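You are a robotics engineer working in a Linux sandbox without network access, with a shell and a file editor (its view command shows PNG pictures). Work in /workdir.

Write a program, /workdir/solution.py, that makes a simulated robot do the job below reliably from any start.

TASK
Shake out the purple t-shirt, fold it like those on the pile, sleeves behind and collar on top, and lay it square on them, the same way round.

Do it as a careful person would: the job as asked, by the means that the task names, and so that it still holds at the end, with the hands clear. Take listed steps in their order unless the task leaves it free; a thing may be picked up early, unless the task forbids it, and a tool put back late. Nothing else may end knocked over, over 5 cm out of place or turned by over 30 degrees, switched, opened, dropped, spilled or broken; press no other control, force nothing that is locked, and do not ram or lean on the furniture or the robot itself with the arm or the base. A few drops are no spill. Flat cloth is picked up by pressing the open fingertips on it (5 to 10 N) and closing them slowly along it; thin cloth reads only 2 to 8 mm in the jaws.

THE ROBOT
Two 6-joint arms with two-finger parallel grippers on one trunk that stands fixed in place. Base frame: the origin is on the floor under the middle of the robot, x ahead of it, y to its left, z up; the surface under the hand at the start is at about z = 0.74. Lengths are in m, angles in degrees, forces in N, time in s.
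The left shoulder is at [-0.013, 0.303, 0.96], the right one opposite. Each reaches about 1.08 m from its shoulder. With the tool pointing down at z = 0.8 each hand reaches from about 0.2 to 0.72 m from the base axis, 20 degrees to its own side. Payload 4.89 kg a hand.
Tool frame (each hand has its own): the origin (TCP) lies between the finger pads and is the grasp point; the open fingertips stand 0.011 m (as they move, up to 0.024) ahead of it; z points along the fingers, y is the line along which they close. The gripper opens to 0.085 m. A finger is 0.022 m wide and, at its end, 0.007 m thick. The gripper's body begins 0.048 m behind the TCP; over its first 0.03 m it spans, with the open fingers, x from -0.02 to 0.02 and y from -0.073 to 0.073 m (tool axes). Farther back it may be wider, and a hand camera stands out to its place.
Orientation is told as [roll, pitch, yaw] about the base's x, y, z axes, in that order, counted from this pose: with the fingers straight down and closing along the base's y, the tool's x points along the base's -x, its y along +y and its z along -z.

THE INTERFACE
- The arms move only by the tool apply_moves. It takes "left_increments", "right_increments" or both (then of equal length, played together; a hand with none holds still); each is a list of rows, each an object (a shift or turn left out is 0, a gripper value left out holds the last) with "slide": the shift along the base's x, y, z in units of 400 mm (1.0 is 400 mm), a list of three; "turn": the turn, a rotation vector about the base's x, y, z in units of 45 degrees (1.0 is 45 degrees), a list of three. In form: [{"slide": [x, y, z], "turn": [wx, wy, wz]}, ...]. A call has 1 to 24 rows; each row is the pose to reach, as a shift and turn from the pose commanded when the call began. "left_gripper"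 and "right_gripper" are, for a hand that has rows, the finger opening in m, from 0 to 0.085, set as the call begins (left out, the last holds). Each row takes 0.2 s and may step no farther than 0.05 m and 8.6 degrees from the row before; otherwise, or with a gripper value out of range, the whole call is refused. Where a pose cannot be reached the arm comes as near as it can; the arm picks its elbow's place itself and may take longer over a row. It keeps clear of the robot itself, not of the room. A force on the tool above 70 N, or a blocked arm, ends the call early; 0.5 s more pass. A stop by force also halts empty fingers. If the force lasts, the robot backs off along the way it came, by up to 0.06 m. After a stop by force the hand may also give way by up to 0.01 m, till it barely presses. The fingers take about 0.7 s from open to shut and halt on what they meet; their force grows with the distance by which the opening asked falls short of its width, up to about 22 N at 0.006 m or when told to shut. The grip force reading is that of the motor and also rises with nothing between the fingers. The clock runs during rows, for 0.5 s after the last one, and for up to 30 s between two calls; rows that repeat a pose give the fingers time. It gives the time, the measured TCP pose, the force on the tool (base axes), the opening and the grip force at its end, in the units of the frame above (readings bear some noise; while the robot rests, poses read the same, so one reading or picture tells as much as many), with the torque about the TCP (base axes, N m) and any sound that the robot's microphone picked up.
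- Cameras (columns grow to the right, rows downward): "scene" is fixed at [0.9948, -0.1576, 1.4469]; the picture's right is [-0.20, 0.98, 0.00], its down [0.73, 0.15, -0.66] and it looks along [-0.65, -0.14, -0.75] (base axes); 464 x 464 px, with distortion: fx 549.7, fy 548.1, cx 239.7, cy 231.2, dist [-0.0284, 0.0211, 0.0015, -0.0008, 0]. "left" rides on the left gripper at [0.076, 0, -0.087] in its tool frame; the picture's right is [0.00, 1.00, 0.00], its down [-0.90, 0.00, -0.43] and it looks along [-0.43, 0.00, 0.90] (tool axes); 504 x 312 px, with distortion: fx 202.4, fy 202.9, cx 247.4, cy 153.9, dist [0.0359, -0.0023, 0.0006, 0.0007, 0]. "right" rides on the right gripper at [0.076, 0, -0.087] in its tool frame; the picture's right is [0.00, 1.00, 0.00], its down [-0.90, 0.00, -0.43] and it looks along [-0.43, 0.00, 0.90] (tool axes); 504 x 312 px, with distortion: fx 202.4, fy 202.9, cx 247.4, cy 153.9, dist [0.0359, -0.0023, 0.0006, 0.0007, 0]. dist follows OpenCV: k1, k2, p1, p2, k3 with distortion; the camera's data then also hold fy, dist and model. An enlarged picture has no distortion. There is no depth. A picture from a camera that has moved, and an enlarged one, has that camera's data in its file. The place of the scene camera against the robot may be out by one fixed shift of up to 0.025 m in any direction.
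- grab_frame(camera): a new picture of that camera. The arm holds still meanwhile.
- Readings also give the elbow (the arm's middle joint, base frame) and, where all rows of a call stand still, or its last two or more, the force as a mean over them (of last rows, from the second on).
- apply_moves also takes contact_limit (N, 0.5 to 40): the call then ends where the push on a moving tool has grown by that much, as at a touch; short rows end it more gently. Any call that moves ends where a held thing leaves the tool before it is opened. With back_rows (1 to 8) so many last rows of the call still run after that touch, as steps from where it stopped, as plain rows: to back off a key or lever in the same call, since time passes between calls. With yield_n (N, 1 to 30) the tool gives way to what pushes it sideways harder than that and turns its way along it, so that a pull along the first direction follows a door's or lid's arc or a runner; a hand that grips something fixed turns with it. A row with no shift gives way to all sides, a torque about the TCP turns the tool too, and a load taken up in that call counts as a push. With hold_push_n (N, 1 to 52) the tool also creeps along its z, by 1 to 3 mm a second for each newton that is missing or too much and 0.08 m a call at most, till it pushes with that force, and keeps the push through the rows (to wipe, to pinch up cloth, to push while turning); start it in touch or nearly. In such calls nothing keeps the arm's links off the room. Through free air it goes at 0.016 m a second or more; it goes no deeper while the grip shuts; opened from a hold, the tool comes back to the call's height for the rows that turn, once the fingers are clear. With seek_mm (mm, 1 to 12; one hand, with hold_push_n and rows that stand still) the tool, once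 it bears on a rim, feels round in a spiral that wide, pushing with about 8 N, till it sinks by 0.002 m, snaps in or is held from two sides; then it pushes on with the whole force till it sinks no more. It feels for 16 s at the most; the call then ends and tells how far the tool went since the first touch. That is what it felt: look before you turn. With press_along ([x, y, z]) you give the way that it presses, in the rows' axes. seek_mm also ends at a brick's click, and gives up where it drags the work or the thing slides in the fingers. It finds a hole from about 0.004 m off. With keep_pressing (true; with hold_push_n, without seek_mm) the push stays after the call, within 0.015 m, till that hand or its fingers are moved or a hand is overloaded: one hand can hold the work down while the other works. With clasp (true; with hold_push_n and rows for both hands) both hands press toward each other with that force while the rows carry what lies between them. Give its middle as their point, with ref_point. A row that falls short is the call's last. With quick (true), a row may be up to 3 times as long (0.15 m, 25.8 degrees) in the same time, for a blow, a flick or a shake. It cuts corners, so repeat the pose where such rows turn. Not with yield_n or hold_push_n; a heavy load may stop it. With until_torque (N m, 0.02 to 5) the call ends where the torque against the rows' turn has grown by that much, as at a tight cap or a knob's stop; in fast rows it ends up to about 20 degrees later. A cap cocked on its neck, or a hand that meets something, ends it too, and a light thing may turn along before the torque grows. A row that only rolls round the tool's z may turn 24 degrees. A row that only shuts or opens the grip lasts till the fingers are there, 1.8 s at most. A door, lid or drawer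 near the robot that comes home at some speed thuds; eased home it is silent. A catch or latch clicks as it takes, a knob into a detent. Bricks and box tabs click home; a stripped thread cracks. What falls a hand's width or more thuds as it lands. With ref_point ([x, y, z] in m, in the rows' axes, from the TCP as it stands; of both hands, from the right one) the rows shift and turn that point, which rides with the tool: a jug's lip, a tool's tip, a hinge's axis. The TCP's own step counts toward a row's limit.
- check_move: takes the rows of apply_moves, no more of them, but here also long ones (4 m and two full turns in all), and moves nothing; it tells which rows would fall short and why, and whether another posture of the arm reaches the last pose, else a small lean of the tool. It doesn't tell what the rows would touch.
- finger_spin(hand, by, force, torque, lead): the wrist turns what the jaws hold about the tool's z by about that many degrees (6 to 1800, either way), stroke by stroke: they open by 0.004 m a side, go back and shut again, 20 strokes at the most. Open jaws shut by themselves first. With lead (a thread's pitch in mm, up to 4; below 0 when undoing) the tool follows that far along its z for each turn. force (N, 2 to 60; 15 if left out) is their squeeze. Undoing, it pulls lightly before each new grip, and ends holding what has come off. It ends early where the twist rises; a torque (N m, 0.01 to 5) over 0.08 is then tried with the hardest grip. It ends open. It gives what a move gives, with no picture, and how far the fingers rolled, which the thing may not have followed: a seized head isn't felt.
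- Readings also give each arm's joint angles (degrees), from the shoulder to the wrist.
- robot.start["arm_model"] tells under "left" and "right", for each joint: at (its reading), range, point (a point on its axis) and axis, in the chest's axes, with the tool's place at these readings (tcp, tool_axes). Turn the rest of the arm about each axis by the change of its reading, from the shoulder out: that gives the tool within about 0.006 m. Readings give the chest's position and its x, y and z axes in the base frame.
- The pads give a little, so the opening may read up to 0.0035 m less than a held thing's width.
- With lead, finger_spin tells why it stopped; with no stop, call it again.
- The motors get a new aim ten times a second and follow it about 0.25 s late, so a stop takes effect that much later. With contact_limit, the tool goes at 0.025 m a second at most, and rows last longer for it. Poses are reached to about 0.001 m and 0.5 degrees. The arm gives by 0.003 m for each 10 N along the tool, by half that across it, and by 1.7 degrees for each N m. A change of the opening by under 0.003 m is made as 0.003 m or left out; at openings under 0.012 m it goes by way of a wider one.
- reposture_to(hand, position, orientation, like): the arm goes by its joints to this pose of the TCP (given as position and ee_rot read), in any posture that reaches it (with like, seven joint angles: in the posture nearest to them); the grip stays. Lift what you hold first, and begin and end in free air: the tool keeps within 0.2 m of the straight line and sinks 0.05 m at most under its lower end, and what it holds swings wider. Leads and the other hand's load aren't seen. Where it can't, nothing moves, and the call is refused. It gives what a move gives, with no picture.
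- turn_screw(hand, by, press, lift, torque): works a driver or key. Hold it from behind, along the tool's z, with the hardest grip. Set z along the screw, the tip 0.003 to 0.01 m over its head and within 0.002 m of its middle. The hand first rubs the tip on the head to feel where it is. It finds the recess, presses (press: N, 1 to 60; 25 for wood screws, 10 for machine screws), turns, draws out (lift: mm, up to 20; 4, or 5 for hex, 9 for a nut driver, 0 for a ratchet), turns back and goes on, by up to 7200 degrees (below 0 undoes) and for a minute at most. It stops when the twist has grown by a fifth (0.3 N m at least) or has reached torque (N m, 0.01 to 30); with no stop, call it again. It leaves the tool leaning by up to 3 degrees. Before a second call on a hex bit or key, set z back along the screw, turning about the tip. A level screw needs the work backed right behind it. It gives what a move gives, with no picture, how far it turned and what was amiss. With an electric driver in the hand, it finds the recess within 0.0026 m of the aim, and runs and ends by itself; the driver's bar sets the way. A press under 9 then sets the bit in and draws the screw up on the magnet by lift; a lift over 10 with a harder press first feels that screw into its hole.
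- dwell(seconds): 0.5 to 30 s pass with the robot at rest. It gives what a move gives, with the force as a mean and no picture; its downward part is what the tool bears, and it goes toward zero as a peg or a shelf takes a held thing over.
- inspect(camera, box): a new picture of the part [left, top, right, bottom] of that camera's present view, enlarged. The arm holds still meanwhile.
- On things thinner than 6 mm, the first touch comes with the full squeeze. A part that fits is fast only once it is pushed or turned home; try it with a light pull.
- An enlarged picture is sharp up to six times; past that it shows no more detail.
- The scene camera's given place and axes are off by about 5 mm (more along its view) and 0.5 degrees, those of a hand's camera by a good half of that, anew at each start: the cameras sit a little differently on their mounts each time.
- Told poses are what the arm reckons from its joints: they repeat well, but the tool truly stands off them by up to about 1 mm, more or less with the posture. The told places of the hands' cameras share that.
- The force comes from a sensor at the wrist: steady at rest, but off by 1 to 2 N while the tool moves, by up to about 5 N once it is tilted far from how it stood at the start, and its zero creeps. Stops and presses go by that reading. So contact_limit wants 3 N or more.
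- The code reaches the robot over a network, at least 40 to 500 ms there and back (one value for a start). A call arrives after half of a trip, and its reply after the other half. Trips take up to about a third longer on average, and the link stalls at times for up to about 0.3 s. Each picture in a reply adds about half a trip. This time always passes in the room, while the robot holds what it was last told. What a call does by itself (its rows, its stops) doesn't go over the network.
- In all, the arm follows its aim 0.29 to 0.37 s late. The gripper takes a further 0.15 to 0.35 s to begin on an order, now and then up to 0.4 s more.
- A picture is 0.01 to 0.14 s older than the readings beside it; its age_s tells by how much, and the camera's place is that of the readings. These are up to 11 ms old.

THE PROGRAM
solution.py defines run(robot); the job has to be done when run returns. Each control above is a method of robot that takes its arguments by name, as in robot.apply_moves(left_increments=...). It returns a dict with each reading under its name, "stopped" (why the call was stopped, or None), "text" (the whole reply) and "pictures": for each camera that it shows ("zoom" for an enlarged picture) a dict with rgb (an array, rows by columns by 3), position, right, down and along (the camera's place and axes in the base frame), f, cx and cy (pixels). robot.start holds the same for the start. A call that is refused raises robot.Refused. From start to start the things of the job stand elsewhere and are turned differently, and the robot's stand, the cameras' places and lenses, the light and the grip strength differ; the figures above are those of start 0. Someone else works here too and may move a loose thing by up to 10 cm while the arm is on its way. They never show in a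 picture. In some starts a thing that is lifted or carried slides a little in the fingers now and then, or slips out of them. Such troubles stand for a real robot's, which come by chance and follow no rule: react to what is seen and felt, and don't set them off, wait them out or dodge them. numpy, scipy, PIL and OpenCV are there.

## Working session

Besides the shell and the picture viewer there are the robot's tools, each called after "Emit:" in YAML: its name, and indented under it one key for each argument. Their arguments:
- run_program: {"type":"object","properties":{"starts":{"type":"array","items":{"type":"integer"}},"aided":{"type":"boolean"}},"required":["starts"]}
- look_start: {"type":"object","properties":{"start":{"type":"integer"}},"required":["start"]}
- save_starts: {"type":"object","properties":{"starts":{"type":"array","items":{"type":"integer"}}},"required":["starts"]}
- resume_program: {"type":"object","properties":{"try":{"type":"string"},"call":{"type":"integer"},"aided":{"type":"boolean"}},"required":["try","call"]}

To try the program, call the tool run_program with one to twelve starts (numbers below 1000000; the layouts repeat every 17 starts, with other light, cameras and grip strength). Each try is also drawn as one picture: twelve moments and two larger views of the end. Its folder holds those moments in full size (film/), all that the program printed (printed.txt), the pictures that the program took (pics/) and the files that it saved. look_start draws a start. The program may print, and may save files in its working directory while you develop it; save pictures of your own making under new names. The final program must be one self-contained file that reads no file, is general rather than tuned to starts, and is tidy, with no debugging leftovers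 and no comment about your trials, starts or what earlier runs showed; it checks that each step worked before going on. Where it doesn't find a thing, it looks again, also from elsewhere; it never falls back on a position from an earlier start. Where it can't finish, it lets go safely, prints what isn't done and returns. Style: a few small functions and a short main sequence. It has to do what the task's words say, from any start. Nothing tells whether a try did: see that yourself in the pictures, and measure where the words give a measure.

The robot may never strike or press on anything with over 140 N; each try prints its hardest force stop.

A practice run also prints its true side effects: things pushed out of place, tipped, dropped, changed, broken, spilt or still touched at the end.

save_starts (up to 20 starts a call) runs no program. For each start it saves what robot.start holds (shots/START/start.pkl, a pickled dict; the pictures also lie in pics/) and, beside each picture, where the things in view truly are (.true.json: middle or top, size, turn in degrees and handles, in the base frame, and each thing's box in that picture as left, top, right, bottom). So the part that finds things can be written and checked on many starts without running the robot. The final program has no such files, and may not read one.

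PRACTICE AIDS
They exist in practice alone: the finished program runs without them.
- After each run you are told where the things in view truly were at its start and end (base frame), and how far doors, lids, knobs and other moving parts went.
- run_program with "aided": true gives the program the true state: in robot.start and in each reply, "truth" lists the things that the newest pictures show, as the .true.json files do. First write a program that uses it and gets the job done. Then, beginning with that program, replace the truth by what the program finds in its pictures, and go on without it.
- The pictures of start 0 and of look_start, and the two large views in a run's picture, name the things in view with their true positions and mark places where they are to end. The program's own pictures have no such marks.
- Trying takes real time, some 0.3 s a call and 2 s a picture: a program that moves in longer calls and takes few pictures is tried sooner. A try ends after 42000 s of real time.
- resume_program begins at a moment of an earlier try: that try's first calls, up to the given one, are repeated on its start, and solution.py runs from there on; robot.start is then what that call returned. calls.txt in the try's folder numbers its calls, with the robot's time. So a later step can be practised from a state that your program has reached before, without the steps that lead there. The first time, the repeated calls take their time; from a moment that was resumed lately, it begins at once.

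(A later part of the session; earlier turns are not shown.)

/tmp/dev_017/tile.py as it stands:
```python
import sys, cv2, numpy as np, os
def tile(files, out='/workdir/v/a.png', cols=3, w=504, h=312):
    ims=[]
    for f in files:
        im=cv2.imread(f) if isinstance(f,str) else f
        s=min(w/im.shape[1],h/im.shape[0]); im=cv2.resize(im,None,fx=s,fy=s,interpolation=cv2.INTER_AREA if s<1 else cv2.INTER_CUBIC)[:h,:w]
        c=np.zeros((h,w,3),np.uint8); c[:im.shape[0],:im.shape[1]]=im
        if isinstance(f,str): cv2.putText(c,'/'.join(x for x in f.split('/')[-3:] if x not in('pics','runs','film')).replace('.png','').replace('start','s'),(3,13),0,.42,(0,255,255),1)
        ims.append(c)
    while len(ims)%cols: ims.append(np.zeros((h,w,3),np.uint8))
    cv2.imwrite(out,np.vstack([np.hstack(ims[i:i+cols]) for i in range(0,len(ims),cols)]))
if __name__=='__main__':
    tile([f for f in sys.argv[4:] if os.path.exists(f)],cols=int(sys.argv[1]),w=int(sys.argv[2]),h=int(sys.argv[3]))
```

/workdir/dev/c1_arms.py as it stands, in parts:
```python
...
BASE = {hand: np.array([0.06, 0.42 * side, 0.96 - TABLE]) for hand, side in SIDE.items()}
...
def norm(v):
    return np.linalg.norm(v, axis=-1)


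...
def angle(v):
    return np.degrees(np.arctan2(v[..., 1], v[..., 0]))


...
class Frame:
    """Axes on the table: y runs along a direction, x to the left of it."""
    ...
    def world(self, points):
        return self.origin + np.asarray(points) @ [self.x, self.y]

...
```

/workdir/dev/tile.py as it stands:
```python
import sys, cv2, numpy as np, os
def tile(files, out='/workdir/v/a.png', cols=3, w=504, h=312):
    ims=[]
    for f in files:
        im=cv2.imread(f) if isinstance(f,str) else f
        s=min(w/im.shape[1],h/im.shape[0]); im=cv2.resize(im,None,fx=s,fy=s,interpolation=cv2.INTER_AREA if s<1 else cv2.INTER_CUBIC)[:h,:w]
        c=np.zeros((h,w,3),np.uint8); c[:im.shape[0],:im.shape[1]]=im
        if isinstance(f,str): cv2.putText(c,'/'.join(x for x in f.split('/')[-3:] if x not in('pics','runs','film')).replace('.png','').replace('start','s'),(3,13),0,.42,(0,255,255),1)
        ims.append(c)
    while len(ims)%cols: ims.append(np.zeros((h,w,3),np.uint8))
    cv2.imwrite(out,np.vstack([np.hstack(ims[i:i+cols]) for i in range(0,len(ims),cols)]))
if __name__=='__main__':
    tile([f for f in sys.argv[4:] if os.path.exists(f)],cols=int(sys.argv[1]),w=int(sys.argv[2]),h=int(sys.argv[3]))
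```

```bash
cd /workdir; sed "s/{'centre.*//" runs/019_start34/log.txt | cut -c1-260 | sed -n 14,60p;  sed -n '/^3[6-9] /p;/^4[0-9] /p;/^5[0-3] /p' runs/019_start34/poses.txt
```

```text
  50.3 lay_by_tips call 24
  50.3   plan [[0.742, -0.27], [0.856, -0.66]] (139, [([0.864, -0.252], 215)]) cpu 2.3
  50.3       left closing -76 from [0.742, -0.27, 0.0, -36.401, -9.014, 13.908] to [0.761, -0.103, 0.012, 0.0, 0.0, 34.051] leans [38, 27, 21, 17, 15, 23, 15, 8, 0, 0, 0]
  50.3       right closing 140 from [0.856, -0.66, 0.0, 0.0, 0.0, 49.813] to [0.967, -0.401, 0.012, 0.0, 0.0, 69.956] leans [0, 0, 0, 0, 0, 8, 0, 0, 0, 0, 0]
  61.6   pinch True ('left', 0.0023, [0.001, -0.013, 0.012], [0.4, 0.1, 5.8]) ('right', 0.0023, [-0.014, 0.013, 0.005], [1.9, -1.8, 6.8])
  72.7   release ('left', 0.002, [-0.0, 0.001, 0.001]) ('right', 0.0023, [-0.0, 0.001, 0.0])
  78.8   see purple 4 call 35 [0.771, -0.277] area 0.0747 emblem 15 whole True 
  78.8   hem ([0.635, -0.243], -2) 0.0045
  78.8 lay_by_hem call 35
  78.8   plan [[0.672, -0.102], [0.652, -0.38]] (666, [([0.576, -0.54], 45)]) cpu 1.5
  78.8       left closing -92 from [0.672, -0.102, 0.0, 0.0, 0.0, -1.745] to [0.481, -0.444, 0.012, -14.765, 7.953, 47.335] leans [0, 0, 11, 27, 40, 50, 38, 21, 11, 11, 17]
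  78.8       right closing 88 from [0.652, -0.38, 0.0, 0.0, 0.0, -1.745] to [0.671, -0.636, 0.012, 0.0, 0.0, 47.335] leans [0, 0, 7, 22, 45, 53, 40, 17, 7, 0, 0]
  93.0   pinch True ('left', 0.0023, [0.001, -0.014, 0.004], [0.2, 1.7, 5.8]) ('right', 0.004, [0.001, 0.014, 0.004], [-0.1, -2.3, 7.3])
 108.0   release ('left', 0.0023, [-0.001, 0.0, 0.0]) ('right', 0.0036, [-0.001, -0.0, 0.001])
 111.2    route 7 tight 0.07 cost 140
 111.2    STOP 46 stopped in row 23 (left hand): the arm was blocked; the commanded pose is now the measured one
 116.8    STOP 47 stopped in row 4 (left hand): the arm was blocked (forearm on something outside); the commanded pose is now the measured one
 118.0    STOP 48 stopped in row 4 (left hand): the arm was blocked (forearm on something outside); the commanded pose is now the measured one
 119.3    STOP 49 stopped in row 4 (left hand): the arm was blocked; the commanded pose is now the measured one
 121.3    TRAVEL FAILED {'right': ([0.675, -0.394, 0.48, 4.996, 0.211, 2.418], [0.524, -0.33, 0.339, -3.413, 27.046, -33.293])}
 124.1   see purple 5 call 52 [0.706, -0.413] area 0.1324 emblem 34 whole True 
 124.1   hem ([0.562, -0.566], 48) 0.0028
 124.1 lay_by_tips call 52
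 124.1   plan [[0.635, -0.231], [0.941, -0.416]] (220, [([0.64, -0.508], 45)]) cpu 2.1
 124.1       left closing -45 from [0.635, -0.231, 0.0, 0.0, 0.0, -135.138] to [0.529, -0.397, 0.012, 0.026, 10.607, -149.311] leans [0, 8, 15, 22, 30, 38, 30, 15, 8, 8, 11]
 124.1       right closing 160 from [0.941, -0.416, 0.0, 0.0, 0.0, 69.518] to [0.751, -0.619, 0.012, 0.0, 0.0, 55.345] leans [0, 0, 11, 24, 31, 40, 31, 15, 8, 0, 0]
 124.1    route 7 tight 0.029 cost 47
 139.1   pinch True ('left', 0.0033, [0.014, -0.014, 0.005], [-0.7, 2.1, 7.8]) ('right', 0.0036, [-0.018, 0.007, 0.006], [2.2, -0.7, 6.4])
 151.3   release ('left', 0.0033, [-0.0, 0.0, 0.0]) ('right', 0.0036, [-0.0, -0.0, 0.0])
 157.9   see purple 6 call 63 [0.745, -0.397] area 0.0996 emblem 2 whole True 
 157.9   hem ([0.85, -0.28], 225) 0.0021
 157.9 lay_by_hem call 63
 157.9   plan [[0.933, -0.395], [0.739, -0.187]] (545, [([0.88, -0.3], 215)]) cpu 1.7
 157.9       right closing 135 from [0.933, -0.395, 0.0, 0.0, 0.0, 44.625] to [0.957, -0.411, 0.012, 0.0, 0.0, 36.608] leans [0, 0, 0, 0, 0, 8, 0, 0, 0, 0, 0]
 157.9       left closing -45 from [0.739, -0.187, 0.0, -5.338, -5.269, -135.375] to [0.803, -0.189, 0.012, -15.875, 5.407, -143.392] leans [8, 15, 24, 38, 44, 59, 44, 24, 15, 15, 17]
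 171.9   pinch True ('right', 0.0026, [-0.009, 0.009, 0.004], [1.7, -2.0, 7.1]) ('left', 0.004, [0.004, -0.003, 0.005], [0.5, 0.2, 6.3])
 186.3   release ('right', 0.0026, [0.0, 0.0, -0.0]) ('left', 0.0033, [0.0, -0.0, 0.001])
 192.3   see purple 7 call 74 [0.721, -0.423] area 0.1407 emblem 0 whole True 
 192.3   hem ([0.894, -0.295], 216) 0.0015
 192.3   flat ([0.894, -0.296], 217) [0.399, 0.44]
 192.3 fold_sides call 74
 192.3   flap -1 hem [0.141, 0.014] 0.07
 192.3   flap -1 sleeve [0.19, 0.295] 0.114
 192.3   plan [[0.798, -0.191], [0.544, -0.32]] (140, []) cpu 0.8
 192.3       left closing -73 from [0.798, -0.191, 0.0, -21.538, -6.508, 16.812] to [0.849, -0.255, 0.018, -23.036, 24.379, 16.812] leans [22, 24, 21, 24, 27, 31, 34]
 192.3       right closing -53 from [0.544, -0.32, 0.0, 0.0, 0.0, 36.812] to [0.647, -0.457, 0.028, 13.482, -18.014, 36.812] leans [0, 8, 8, 15, 22, 22, 22]
 206.5   pinch True ('left', 0.0033, [0.001, -0.009, 0.007], [0.5, 0.5, 5.6]) ('right', 0.004, [0.009, -0.011, 0.005], [-0.6, 1.1, 5.8])
36 83.6 9 quick ('l', [0.672, -0.102, 0.878], [0.0, 0.1, -1.6], 0.0281, [30.9, 48.9, 0.0, 58.9, 107.7, 90.0, 29.3]) ('r', [0.653, -0.381, 0.879], [-0.1, 0.1, -1.8], 0.0281, [-9.2, 22.6, 0.0, 103.6, 126.1, 90.1, -7.4])
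37 85.2 4 ('l', [0.672, -0.102, 0.773], [0.0, 0.1, -1.6], 0.0281, [30.9, 55.2, 0.0, 63.3, 118.4, 90.0, 29.2]) ('r', [0.652, -0.38, 0.772], [-0.1, 0.2, -1.8], 0.0281, [-9.2, 32.8, 0.0, 107.8, 140.4, 90.1, -7.4])
38 86.6 3 hold_push_n ('l', [0.672, -0.102, 0.767], [-0.2, 0.0, -1.7], 0.0281, [30.9, 55.6, 0.0, 63.5, 119.2, 89.8, 29.2]) ('r', [0.652, -0.38, 0.767], [-0.1, 0.1, -1.8], 0.0281, [-9.2, 33.4, 0.0, 107.9, 141.2, 90.1, -7.4])
39 93.0 4 hold_push_n ('l', [0.673, -0.116, 0.767], [0.1, -0.2, -1.7], 0.0023, [31.8, 56.9, 0.0, 61.0, 118.0, 90.2, 30.0]) ('r', [0.653, -0.367, 0.767], [0.2, -0.1, -1.7], 0.004, [-8.0, 33.5, 0.0, 107.7, 141.3, 89.8, -6.2])
40 97.2 17 ('l', [0.81, -0.111, 1.244], [-38.7, -12.2, 51.3], 0.002, [27.5, 44.9, 0.0, 29.9, 115.0, 92.3, 73.7]) ('r', [0.983, -0.292, 1.243], [-36.9, -27.6, 56.6], 0.0036, [-0.1, 44.5, 0.0, 33.6, 123.0, 91.1, -47.8])
41 99.5 8 quick ('l', [0.812, -0.112, 1.247], [-39.0, -12.2, 51.7], 0.0023, [27.6, 45.3, 0.0, 28.8, 114.6, 92.5, 74.0]) ('r', [0.986, -0.293, 1.246], [-37.1, -27.7, 56.6], 0.0036, [-0.1, 45.0, 0.0, 32.3, 122.4, 91.3, -47.8])
42 106.1 24 ('l', [0.476, -0.44, 0.774], [-16.1, -4.2, 47.8], 0.0023, [58.3, 75.3, 0.0, 27.4, 117.2, 98.3, 104.4]) ('r', [0.671, -0.635, 0.776], [-0.2, 0.0, 47.6], 0.0036, [-31.3, 37.5, 0.0, 98.0, 135.7, 90.0, -78.9])
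43 108.0 1 ('l', [0.474, -0.441, 0.774], [-16.2, -4.2, 48.3], 0.0023, [58.4, 75.5, 0.0, 27.1, 117.0, 98.5, 105.0]) ('r', [0.67, -0.636, 0.776], [-0.2, 0.0, 47.1], 0.0036, [-31.4, 37.5, 0.0, 98.1, 135.8, 90.0, -78.5])
44 109.6 1 ('l', [0.474, -0.441, 0.774], [-16.2, -4.2, 48.3], 0.0284, [58.4, 75.5, 0.0, 27.1, 117.0, 98.5, 105.0]) ('r', [0.67, -0.636, 0.776], [-0.2, 0.0, 47.1], 0.0277, [-31.4, 37.5, 0.0, 98.1, 135.8, 90.0, -78.5])
45 111.2 4 ('l', [0.46, -0.428, 0.869], [-16.2, -4.2, 48.3], 0.0281, [58.8, 66.0, 0.0, 32.4, 112.7, 98.5, 105.4]) ('r', [0.685, -0.65, 0.87], [-0.2, 0.0, 47.1], 0.0277, [-31.8, 31.4, 0.0, 91.2, 122.8, 90.0, -78.9])
46 116.8 24 ('l', [0.556, 0.138, 0.972], [-97.5, 80.0, -90.3], 0.0851, [8.9, 64.6, 0.0, 36.4, 9.7, 73.9, -10.3]) ('r', [0.509, -0.309, 1.085], [-22.2, -21.6, -34.0], 0.0851, [12.5, -1.4, 0.0, 104.3, 100.3, 120.5, 51.5])
47 118.0 17 ('l', [0.551, 0.153, 0.978], [-73.2, 79.6, -66.3], 0.0851, [8.0, 60.0, 0.0, 42.1, 15.2, 74.9, -9.1]) ('r', [0.518, -0.314, 1.094], [-22.3, -19.6, -32.0], 0.0851, [11.1, -0.8, 0.0, 102.1, 99.1, 119.3, 47.6])
48 119.3 16 ('l', [0.547, 0.16, 0.979], [-62.5, 79.3, -55.8], 0.0851, [7.4, 57.8, 0.0, 45.2, 18.0, 75.5, -8.3]) ('r', [0.515, -0.317, 1.092], [-21.6, -18.6, -31.2], 0.0851, [10.3, -1.7, 0.0, 103.0, 99.9, 118.2, 45.4])
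49 121.3 16 ('l', [0.535, 0.165, 0.981], [-49.4, 77.5, -43.0], 0.0851, [7.2, 53.4, 0.0, 51.2, 23.0, 75.8, -7.5]) ('r', [0.523, -0.32, 1.1], [-21.4, -17.3, -30.0], 0.0851, [9.4, -1.2, 0.0, 101.2, 98.8, 117.3, 43.0])
51 124.1 8 quick ('l', [0.44, 0.44, 1.063], [0.3, -0.1, -0.1], 0.0851, [-23.5, -18.1, 0.0, 116.8, 98.9, 90.2, -23.6]) ('r', [0.664, -0.37, 1.283], [0.1, 5.0, -38.3], 0.0851, [-9.0, 21.6, 0.0, 41.6, 59.0, 87.5, 29.2])
53 129.5 11 quick ('l', [0.635, -0.231, 0.878], [-0.2, 0.2, -135.0], 0.0403, [39.7, 60.6, 0.0, 36.5, 96.9, 90.2, -95.3]) ('r', [0.942, -0.416, 0.878], [0.0, 0.1, 69.4], 0.0399, [-8.5, 63.5, 0.0, 31.0, 94.5, 90.1, -77.9])
```

```bash
cd /workdir; python3 dev/seq.py 019 195 5 34 46 205 44 32 33 38 42 37 30; cat dev/tb.py;  sed -n '/^14[3-7] /p' runs/019_start38/poses.txt; sed "s/{'centre.*//" runs/019_start38/log.txt | cut -c1-260 | grep -B8 -A3 "STOP 145"
```

```text
"""load the current build and a surveyed table of layout k (cached)"""
import sys, os, glob, pickle, time, numpy as np, importlib.util
sys.path.insert(0,'/workdir/dev'); import geo; from lay import L; from surv import survey
os.makedirs('/tmp/mock/tb',exist_ok=True); os.chdir('/tmp/mock/tb')
src=open('/workdir/solution.py').read(); src=src[:src.index('_log = open')]
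import types; m=types.ModuleType('m'); exec(src,m.__dict__)
def table(k):
    d,P=survey(k)
    t=m.Table.__new__(m.Table); v=m.overhead(P[0],.01); c=m.garment(v,v.purple&v.seen); t.shirt_at=c.points.mean(0); t.frame=m.table_edge(v,t.shirt_at); t.read(P[1:])
    pk=L[k]['folded pink t-shirt']; f=m.Frame(pk['centre'][:2],pk['yaw']+90); r=m.rectangle; m.rectangle=lambda c:(f,np.array([.18,.214])); t.set_pile(None); m.rectangle=r
    return t
143 355.7 5 ('l', [0.36, -0.598, 0.993], [-57.5, -23.9, -19.8], 0.0504, [59.5, 75.2, 0.0, 20.4, 150.8, 59.4, 42.8]) ('r', [0.438, -0.779, 0.92], [37.3, -1.2, -33.6], 0.0509, [-72.3, 17.1, 0.0, 105.6, 98.0, 61.1, -45.5])
144 361.6 24 ('l', [0.71, -0.056, 0.94], [-8.4, -1.0, -77.7], 0.0851, [24.8, 50.2, 0.0, 46.1, 90.1, 84.1, -53.2]) ('r', [0.531, -0.436, 1.171], [-89.5, -7.9, -43.7], 0.0851, [2.2, 36.3, 0.0, 58.0, 5.0, 134.1, 97.4])
145 364.3 24 ('l', [0.576, 0.228, 1.029], [-35.0, 12.8, -49.8], 0.0851, [0.1, 25.3, 0.0, 74.2, 64.8, 76.5, -49.8]) ('r', [0.526, -0.532, 1.106], [-48.2, 0.5, -54.5], 0.0851, [-13.3, 17.7, 0.0, 77.9, 59.0, 124.0, 52.5])
146 367.4 12 ('l', [0.44, 0.44, 1.062], [0.2, 0.0, 0.0], 0.0851, [-23.5, -17.9, 0.0, 116.8, 98.9, 90.2, -23.6]) ('r', [0.396, -0.642, 1.124], [0.1, 4.7, -33.6], 0.0851, [-52.0, -12.3, 0.0, 102.7, 85.9, 91.4, -18.3])
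 323.2       right closing 57 from [0.676, -0.448, 0.0, 6.29, -4.085, -33.0] to [0.457, -0.75, 0.067, 0.326, -27.04, -33.0] leans [8, 8, 0, 0, 0, 0, 0, 8, 15, 22, 22, 24, 27]
 323.2       left closing 57 from [0.56, -0.372, 0.0, -25.16, 16.339, -33.0] to [0.375, -0.621, 0.147, 3.433, 60.369, -33.0] leans [30, 31, 40, 40, 40, 40, 40, 42, 42, 54, 60, 60, 60]
 323.2    route 4 tight 0.042 cost 77
 343.1   pinch True ('right', 0.0088, [0.015, 0.02, 0.008], [-1.2, -1.5, 12.0]) ('left', 0.0048, [0.014, 0.019, 0.012], [-1.1, -1.5, 12.0])
 347.5   peek call 137
 351.8   release ('right', 0.0056, [-0.001, 0.003, 0.0]) ('left', 0.0035, [0.0, 0.003, -0.004])
 355.7    route 7 tight 0.05 cost 85
 355.7    SHORT 144 right hand out of reach, approached as far as the arm can: row 20 (row 20: the arm would meet the robot's body; short by 0.004 m and 1.0 degrees)
 361.6    STOP 145 stopped in row 11 (left hand): the arm was blocked (forearm on something outside); the commanded pose is now the measured one
 367.4   see purple 14 call 147 [0.452, -0.623] area 0.0541 emblem 36 whole True 
 367.4   rect [0.458, -0.608] -31.0 [0.289, 0.219] extent [[-0.15, -0.116], [0.164, 0.121]]
 369.4 end
```

View /workdir/v/a.png

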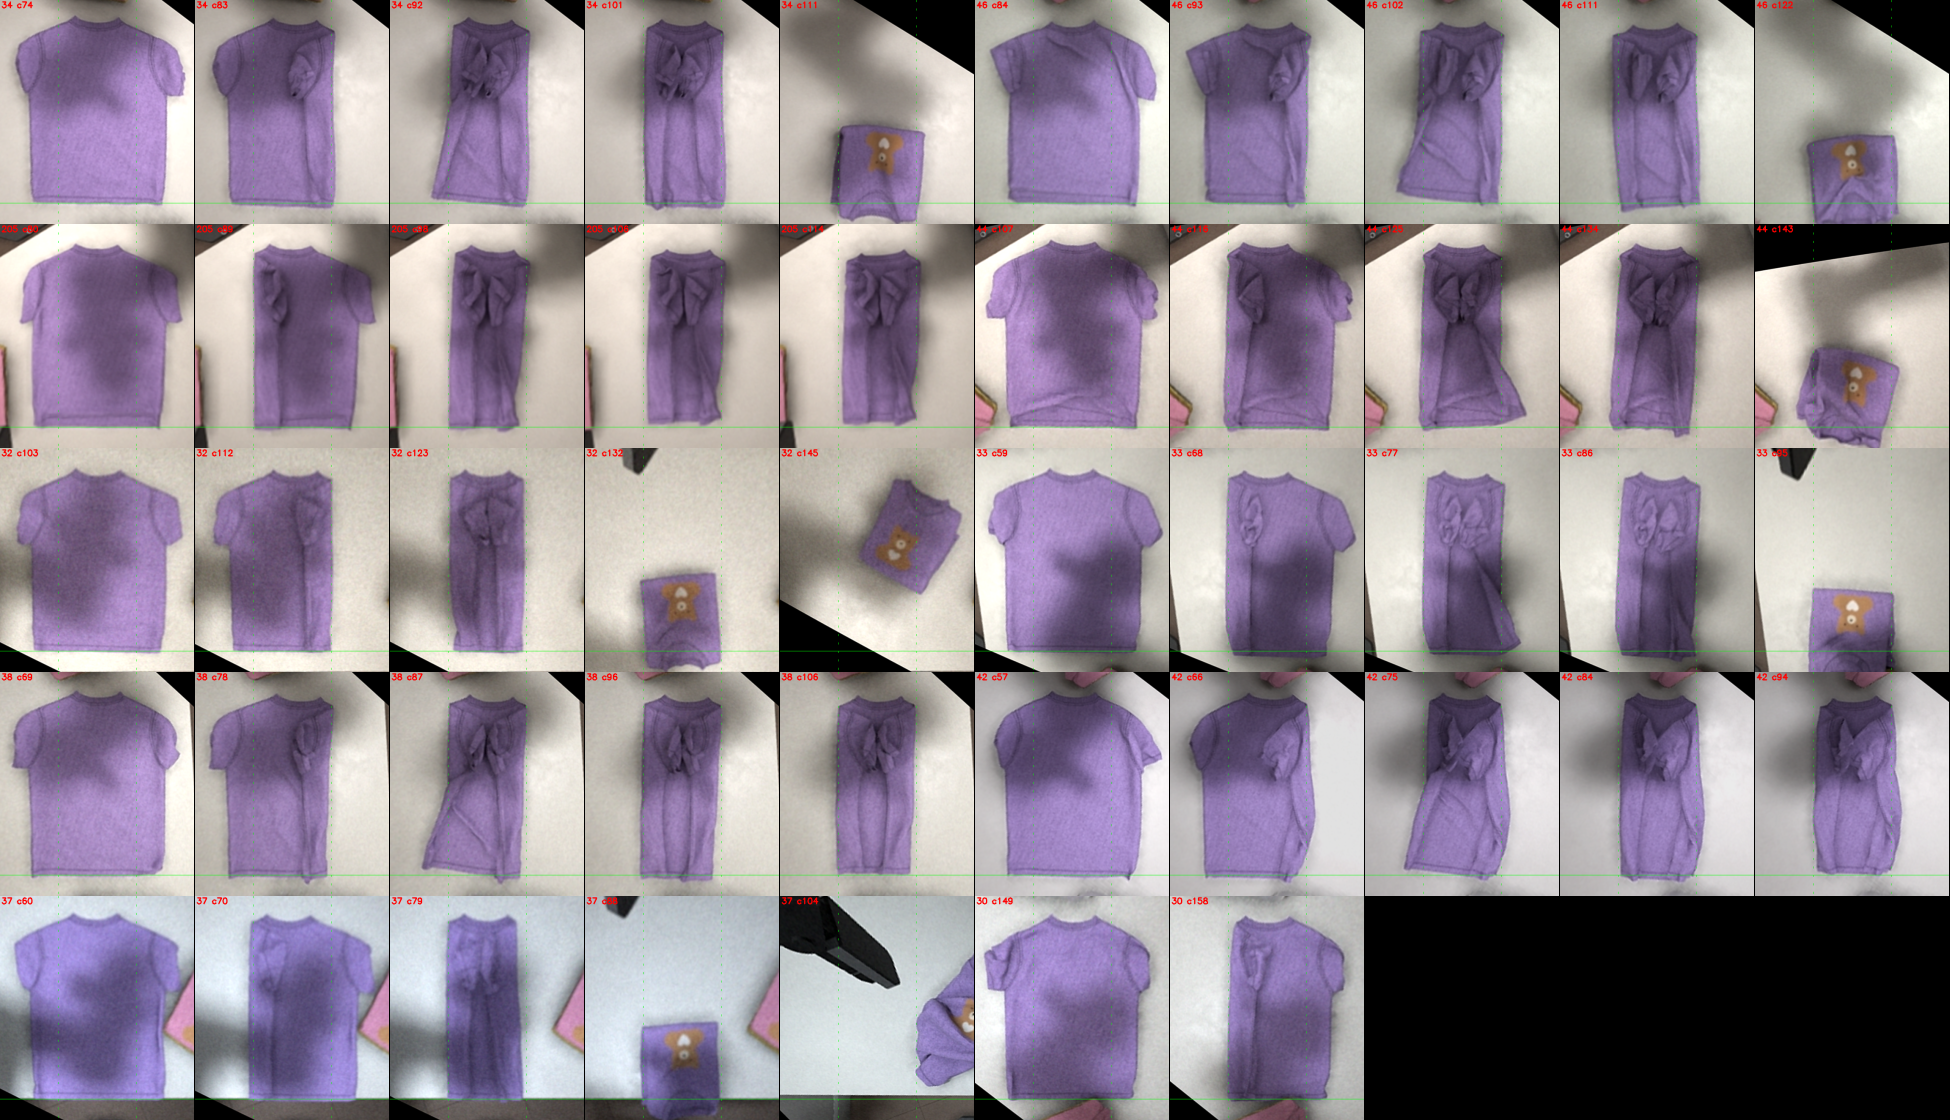

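```bash
cd /workdir/dev; cat > t_reach.py <<'E'
from tb import *
for k in range(17):
    pk=L[k]['folded pink t-shirt']; f=m.Frame(pk['centre'][:2],pk['yaw']+90)
    b=m.BASE['left'][:2]; br=m.BASE['right'][:2]
    ys=np.arange(-.2,.3,.005); d=m.norm(f.world(np.c_[0*ys+.075,ys])-b)
    print(k, np.round(f.origin,3), round(f.angle), 'dist far-left',round(m.norm(f.world([.075,.085])-b),3),'near-left',round(m.norm(f.world([.075,-.07])-b),3),'ymax',round(ys[d<1.10].max(),3), 'dir',round(m.angle(f.origin-b)), 'right near',round(m.norm(f.world([-.075,-.07])-br),3))
E
python3 t_reach.py; cd ..; for s in 205 32; do sed "s/{'centre.*//" runs/019_start$s/log.txt | cut -c1-260 | tail -22; done
```

```text
0 [ 0.453 -0.656] -63 dist far-left 1.224 near-left 1.069 ymax -0.04 dir -70 right near 0.36
1 [ 0.685 -0.235] -31 dist far-left 0.972 near-left 0.82 ymax 0.21 dir -46 right near 0.549
2 [ 0.417 -0.608] -44 dist far-left 1.135 near-left 0.993 ymax 0.045 dir -71 right near 0.32
3 [ 0.706 -0.168] -30 dist far-left 0.945 near-left 0.791 ymax 0.24 dir -42 right near 0.591
4 [ 0.442 -0.67 ] -33 dist far-left 1.182 near-left 1.054 ymax -0.015 dir -71 right near 0.394
5 [ 0.585 -0.243] 19 dist far-left 0.81 near-left 0.753 ymax 0.295 dir -52 right near 0.49
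6 [ 0.38  -0.522] -31 dist far-left 1.018 near-left 0.893 ymax 0.18 dir -71 right near 0.257
7 [ 0.668 -0.132] 15 dist far-left 0.812 near-left 0.72 ymax 0.295 dir -42 right near 0.594
8 [ 0.412 -0.58 ] -23 dist far-left 1.068 near-left 0.958 ymax 0.125 dir -71 right near 0.328
9 [ 0.452 -0.6  ] -31 dist far-left 1.119 near-left 0.992 ymax 0.06 dir -69 right near 0.36
10 [ 0.748 -0.168] 15 dist far-left 0.898 near-left 0.804 ymax 0.295 dir -41 right near 0.66
11 [ 0.447 -0.571] -57 dist far-left 1.136 near-left 0.982 ymax 0.045 dir -69 right near 0.315
12 [ 0.477 -0.58 ] -23 dist far-left 1.098 near-left 0.981 ymax 0.085 dir -67 right near 0.381
13 [ 0.454 -0.589] -25 dist far-left 1.099 near-left 0.981 ymax 0.085 dir -69 right near 0.364
14 [ 0.405 -0.557] -44 dist far-left 1.084 near-left 0.941 ymax 0.1 dir -71 right near 0.281
15 [ 0.621 -0.225] -25 dist far-left 0.908 near-left 0.761 ymax 0.28 dir -49 right near 0.491
16 [ 0.463 -0.52 ] -15 dist far-left 1.023 near-left 0.921 ymax 0.19 dir -67 right near 0.352
 308.3    route 7 tight 0.031 cost 48
 325.1   pinch True ('right', 0.0065, [0.017, -0.01, 0.005], [-1.3, 2.7, 8.3]) ('left', 0.0034, [0.017, -0.011, 0.007], [-2.0, 0.7, 9.4])
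 329.7   release ('right', 0.0049, [-0.0, -0.001, -0.004]) ('left', 0.003, [-0.001, -0.0, -0.004])
 336.2   see purple 13 call 123 [0.908, -0.018] area 0.0381 emblem 30 whole True 
 336.2   rect [0.911, -0.018] -37.0 [0.17, 0.23] extent [[-0.088, -0.117], [0.089, 0.122]]
 339.4   see pink 13 call 125 [0.685, -0.237] area 0.0385 emblem 52 whole True 
 339.4   rect [0.684, -0.237] -30.0 [0.181, 0.214] extent [[-0.095, -0.109], [0.093, 0.114]]
 339.4 plan_stacking call 125
 339.4   plan [[0.796, -0.011], [0.872, 0.089]] (141, []) cpu 1.2
 339.4       right closing -37 from [0.796, -0.011, 0.0, 0.0, 0.0, 53.0] to [0.594, -0.257, 0.067, -29.949, 22.568, 60.0] leans [0, 0, 0, 0, 0, 0, 0, 8, 15, 22, 30, 38, 38]
 339.4       left closing -37 from [0.872, 0.089, 0.0, 9.027, 11.98, -127.0] to [0.657, -0.148, 0.067, -25.435, 28.558, -120.0] leans [15, 11, 17, 24, 30, 38, 45, 38, 31, 31, 31, 38, 38]
 339.4 plan_stacking call 125
 339.4   plan [[0.718, 0.013], [0.78, 0.122]] (103, []) cpu 0.2
 339.4       right closing -30 from [0.718, 0.013, 0.0, 0.0, 0.0, 60.0] to [0.594, -0.257, 0.067, -32.476, 18.75, 60.0] leans [0, 0, 0, 0, 0, 0, 0, 8, 15, 22, 30, 38, 38]
 339.4       left closing -30 from [0.78, 0.122, 0.0, 3.75, 6.495, -120.0] to [0.657, -0.148, 0.067, -28.726, 25.245, -120.0] leans [7, 7, 7, 11, 24, 31, 40, 34, 31, 31, 31, 38, 38]
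 352.8   pinch True ('right', 0.0072, [0.02, -0.013, 0.008], [-1.3, 3.3, 11.8]) ('left', 0.0068, [0.016, -0.012, 0.01], [-1.7, 0.9, 12.9])
 357.6   peek call 130
 363.2   release ('right', 0.0061, [0.0, 0.0, 0.0]) ('left', 0.0061, [0.0, 0.0, 0.0])
 366.9    route 4 tight 0.043 cost 40
 373.0   see purple 14 call 138 [0.698, -0.249] area 0.0397 emblem 39 whole True 
 373.0   rect [0.698, -0.248] -30.0 [0.192, 0.212] extent [[-0.101, -0.11], [0.102, 0.119]]
 375.7 end
 356.7   pinch True ('left', 0.0076, [-0.001, 0.023, 0.008], [-0.2, -3.3, 11.2]) ('right', 0.0068, [-0.0, 0.025, 0.013], [1.9, -2.1, 11.0])
 365.2   release ('left', 0.0068, [0.0, 0.0, 0.0]) ('right', 0.006, [-0.0, 0.001, -0.0])
 369.4    route 4 tight 0.043 cost 85
 376.3   see purple 14 call 145 [0.715, 0.04] area 0.0378 emblem 34 whole True 
 376.3   rect [0.714, 0.04] -27.0 [0.18, 0.211] extent [[-0.098, -0.109], [0.095, 0.113]]
 379.0   see pink 14 call 147 [0.618, -0.225] area 0.0376 emblem 54 whole True 
 379.0   rect [0.617, -0.225] -24.0 [0.178, 0.212] extent [[-0.093, -0.108], [0.092, 0.113]]
 379.0 plan_stacking call 147
 379.0   plan [[0.606, 0.018], [0.667, 0.14]] (43, []) cpu 1.0
 379.0       right closing -27 from [0.606, 0.018, 0.0, 0.0, 0.0, 63.0] to [0.536, -0.263, 0.067, -33.413, 17.025, 66.0] leans [0, 0, 0, 0, 0, 0, 0, 7, 15, 22, 30, 38, 38]
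 379.0       left closing -27 from [0.667, 0.14, 0.0, 3.405, 6.683, -117.0] to [0.591, -0.139, 0.067, -30.008, 23.707, -114.0] leans [7, 7, 7, 7, 11, 17, 24, 17, 17, 24, 31, 38, 38]
 379.0 plan_stacking call 147
 379.0   plan [[0.629, 0.025], [0.685, 0.15]] (40, []) cpu 0.3
 379.0       right closing -24 from [0.629, 0.025, 0.0, 0.0, 0.0, 66.0] to [0.536, -0.263, 0.067, -34.258, 15.253, 66.0] leans [0, 0, 0, 0, 0, 0, 0, 8, 15, 22, 30, 38, 38]
 379.0       left closing -24 from [0.685, 0.15, 0.0, 3.051, 6.852, -114.0] to [0.591, -0.139, 0.067, -31.207, 22.104, -114.0] leans [8, 8, 8, 8, 11, 17, 24, 17, 17, 24, 31, 38, 38]
 379.0    route 7 tight 0.032 cost 49
 392.2   pinch True ('right', 0.008, [0.023, -0.01, 0.008], [-3.2, 1.1, 12.5]) ('left', 0.0068, [0.023, -0.011, 0.008], [-2.9, 0.6, 11.4])
 396.9   peek call 152
 401.2   release ('right', 0.0072, [-0.0, 0.0, 0.0]) ('left', 0.0064, [0.0, 0.0, -0.0])
 410.6   see purple 15 call 160 [0.631, -0.234] area 0.0395 emblem 42 whole True 
 410.6   rect [0.629, -0.233] -25.0 [0.195, 0.205] extent [[-0.101, -0.106], [0.103, 0.107]]
 412.8 end
```

```bash
cd /workdir; python3 dev/tile.py 6 330 250 runs/019_start205/p_*.png runs/019_start32/p_*.png runs/019_start34/p_*.png runs/019_start46/p_*.png; python3 - <<'E'
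import cv2,numpy as np
ims=[]
for s in (205,32,34,46,44,38):
    im=cv2.imread(f'/workdir/runs/019_start{s}/p_scene.png'); ims.append(cv2.resize(im,None,fx=1.4,fy=1.4,interpolation=cv2.INTER_CUBIC))
cv2.imwrite('/workdir/v/b.png',np.vstack([np.hstack(ims[:3]),np.hstack(ims[3:])]))
E
```

```text
(no output)
```

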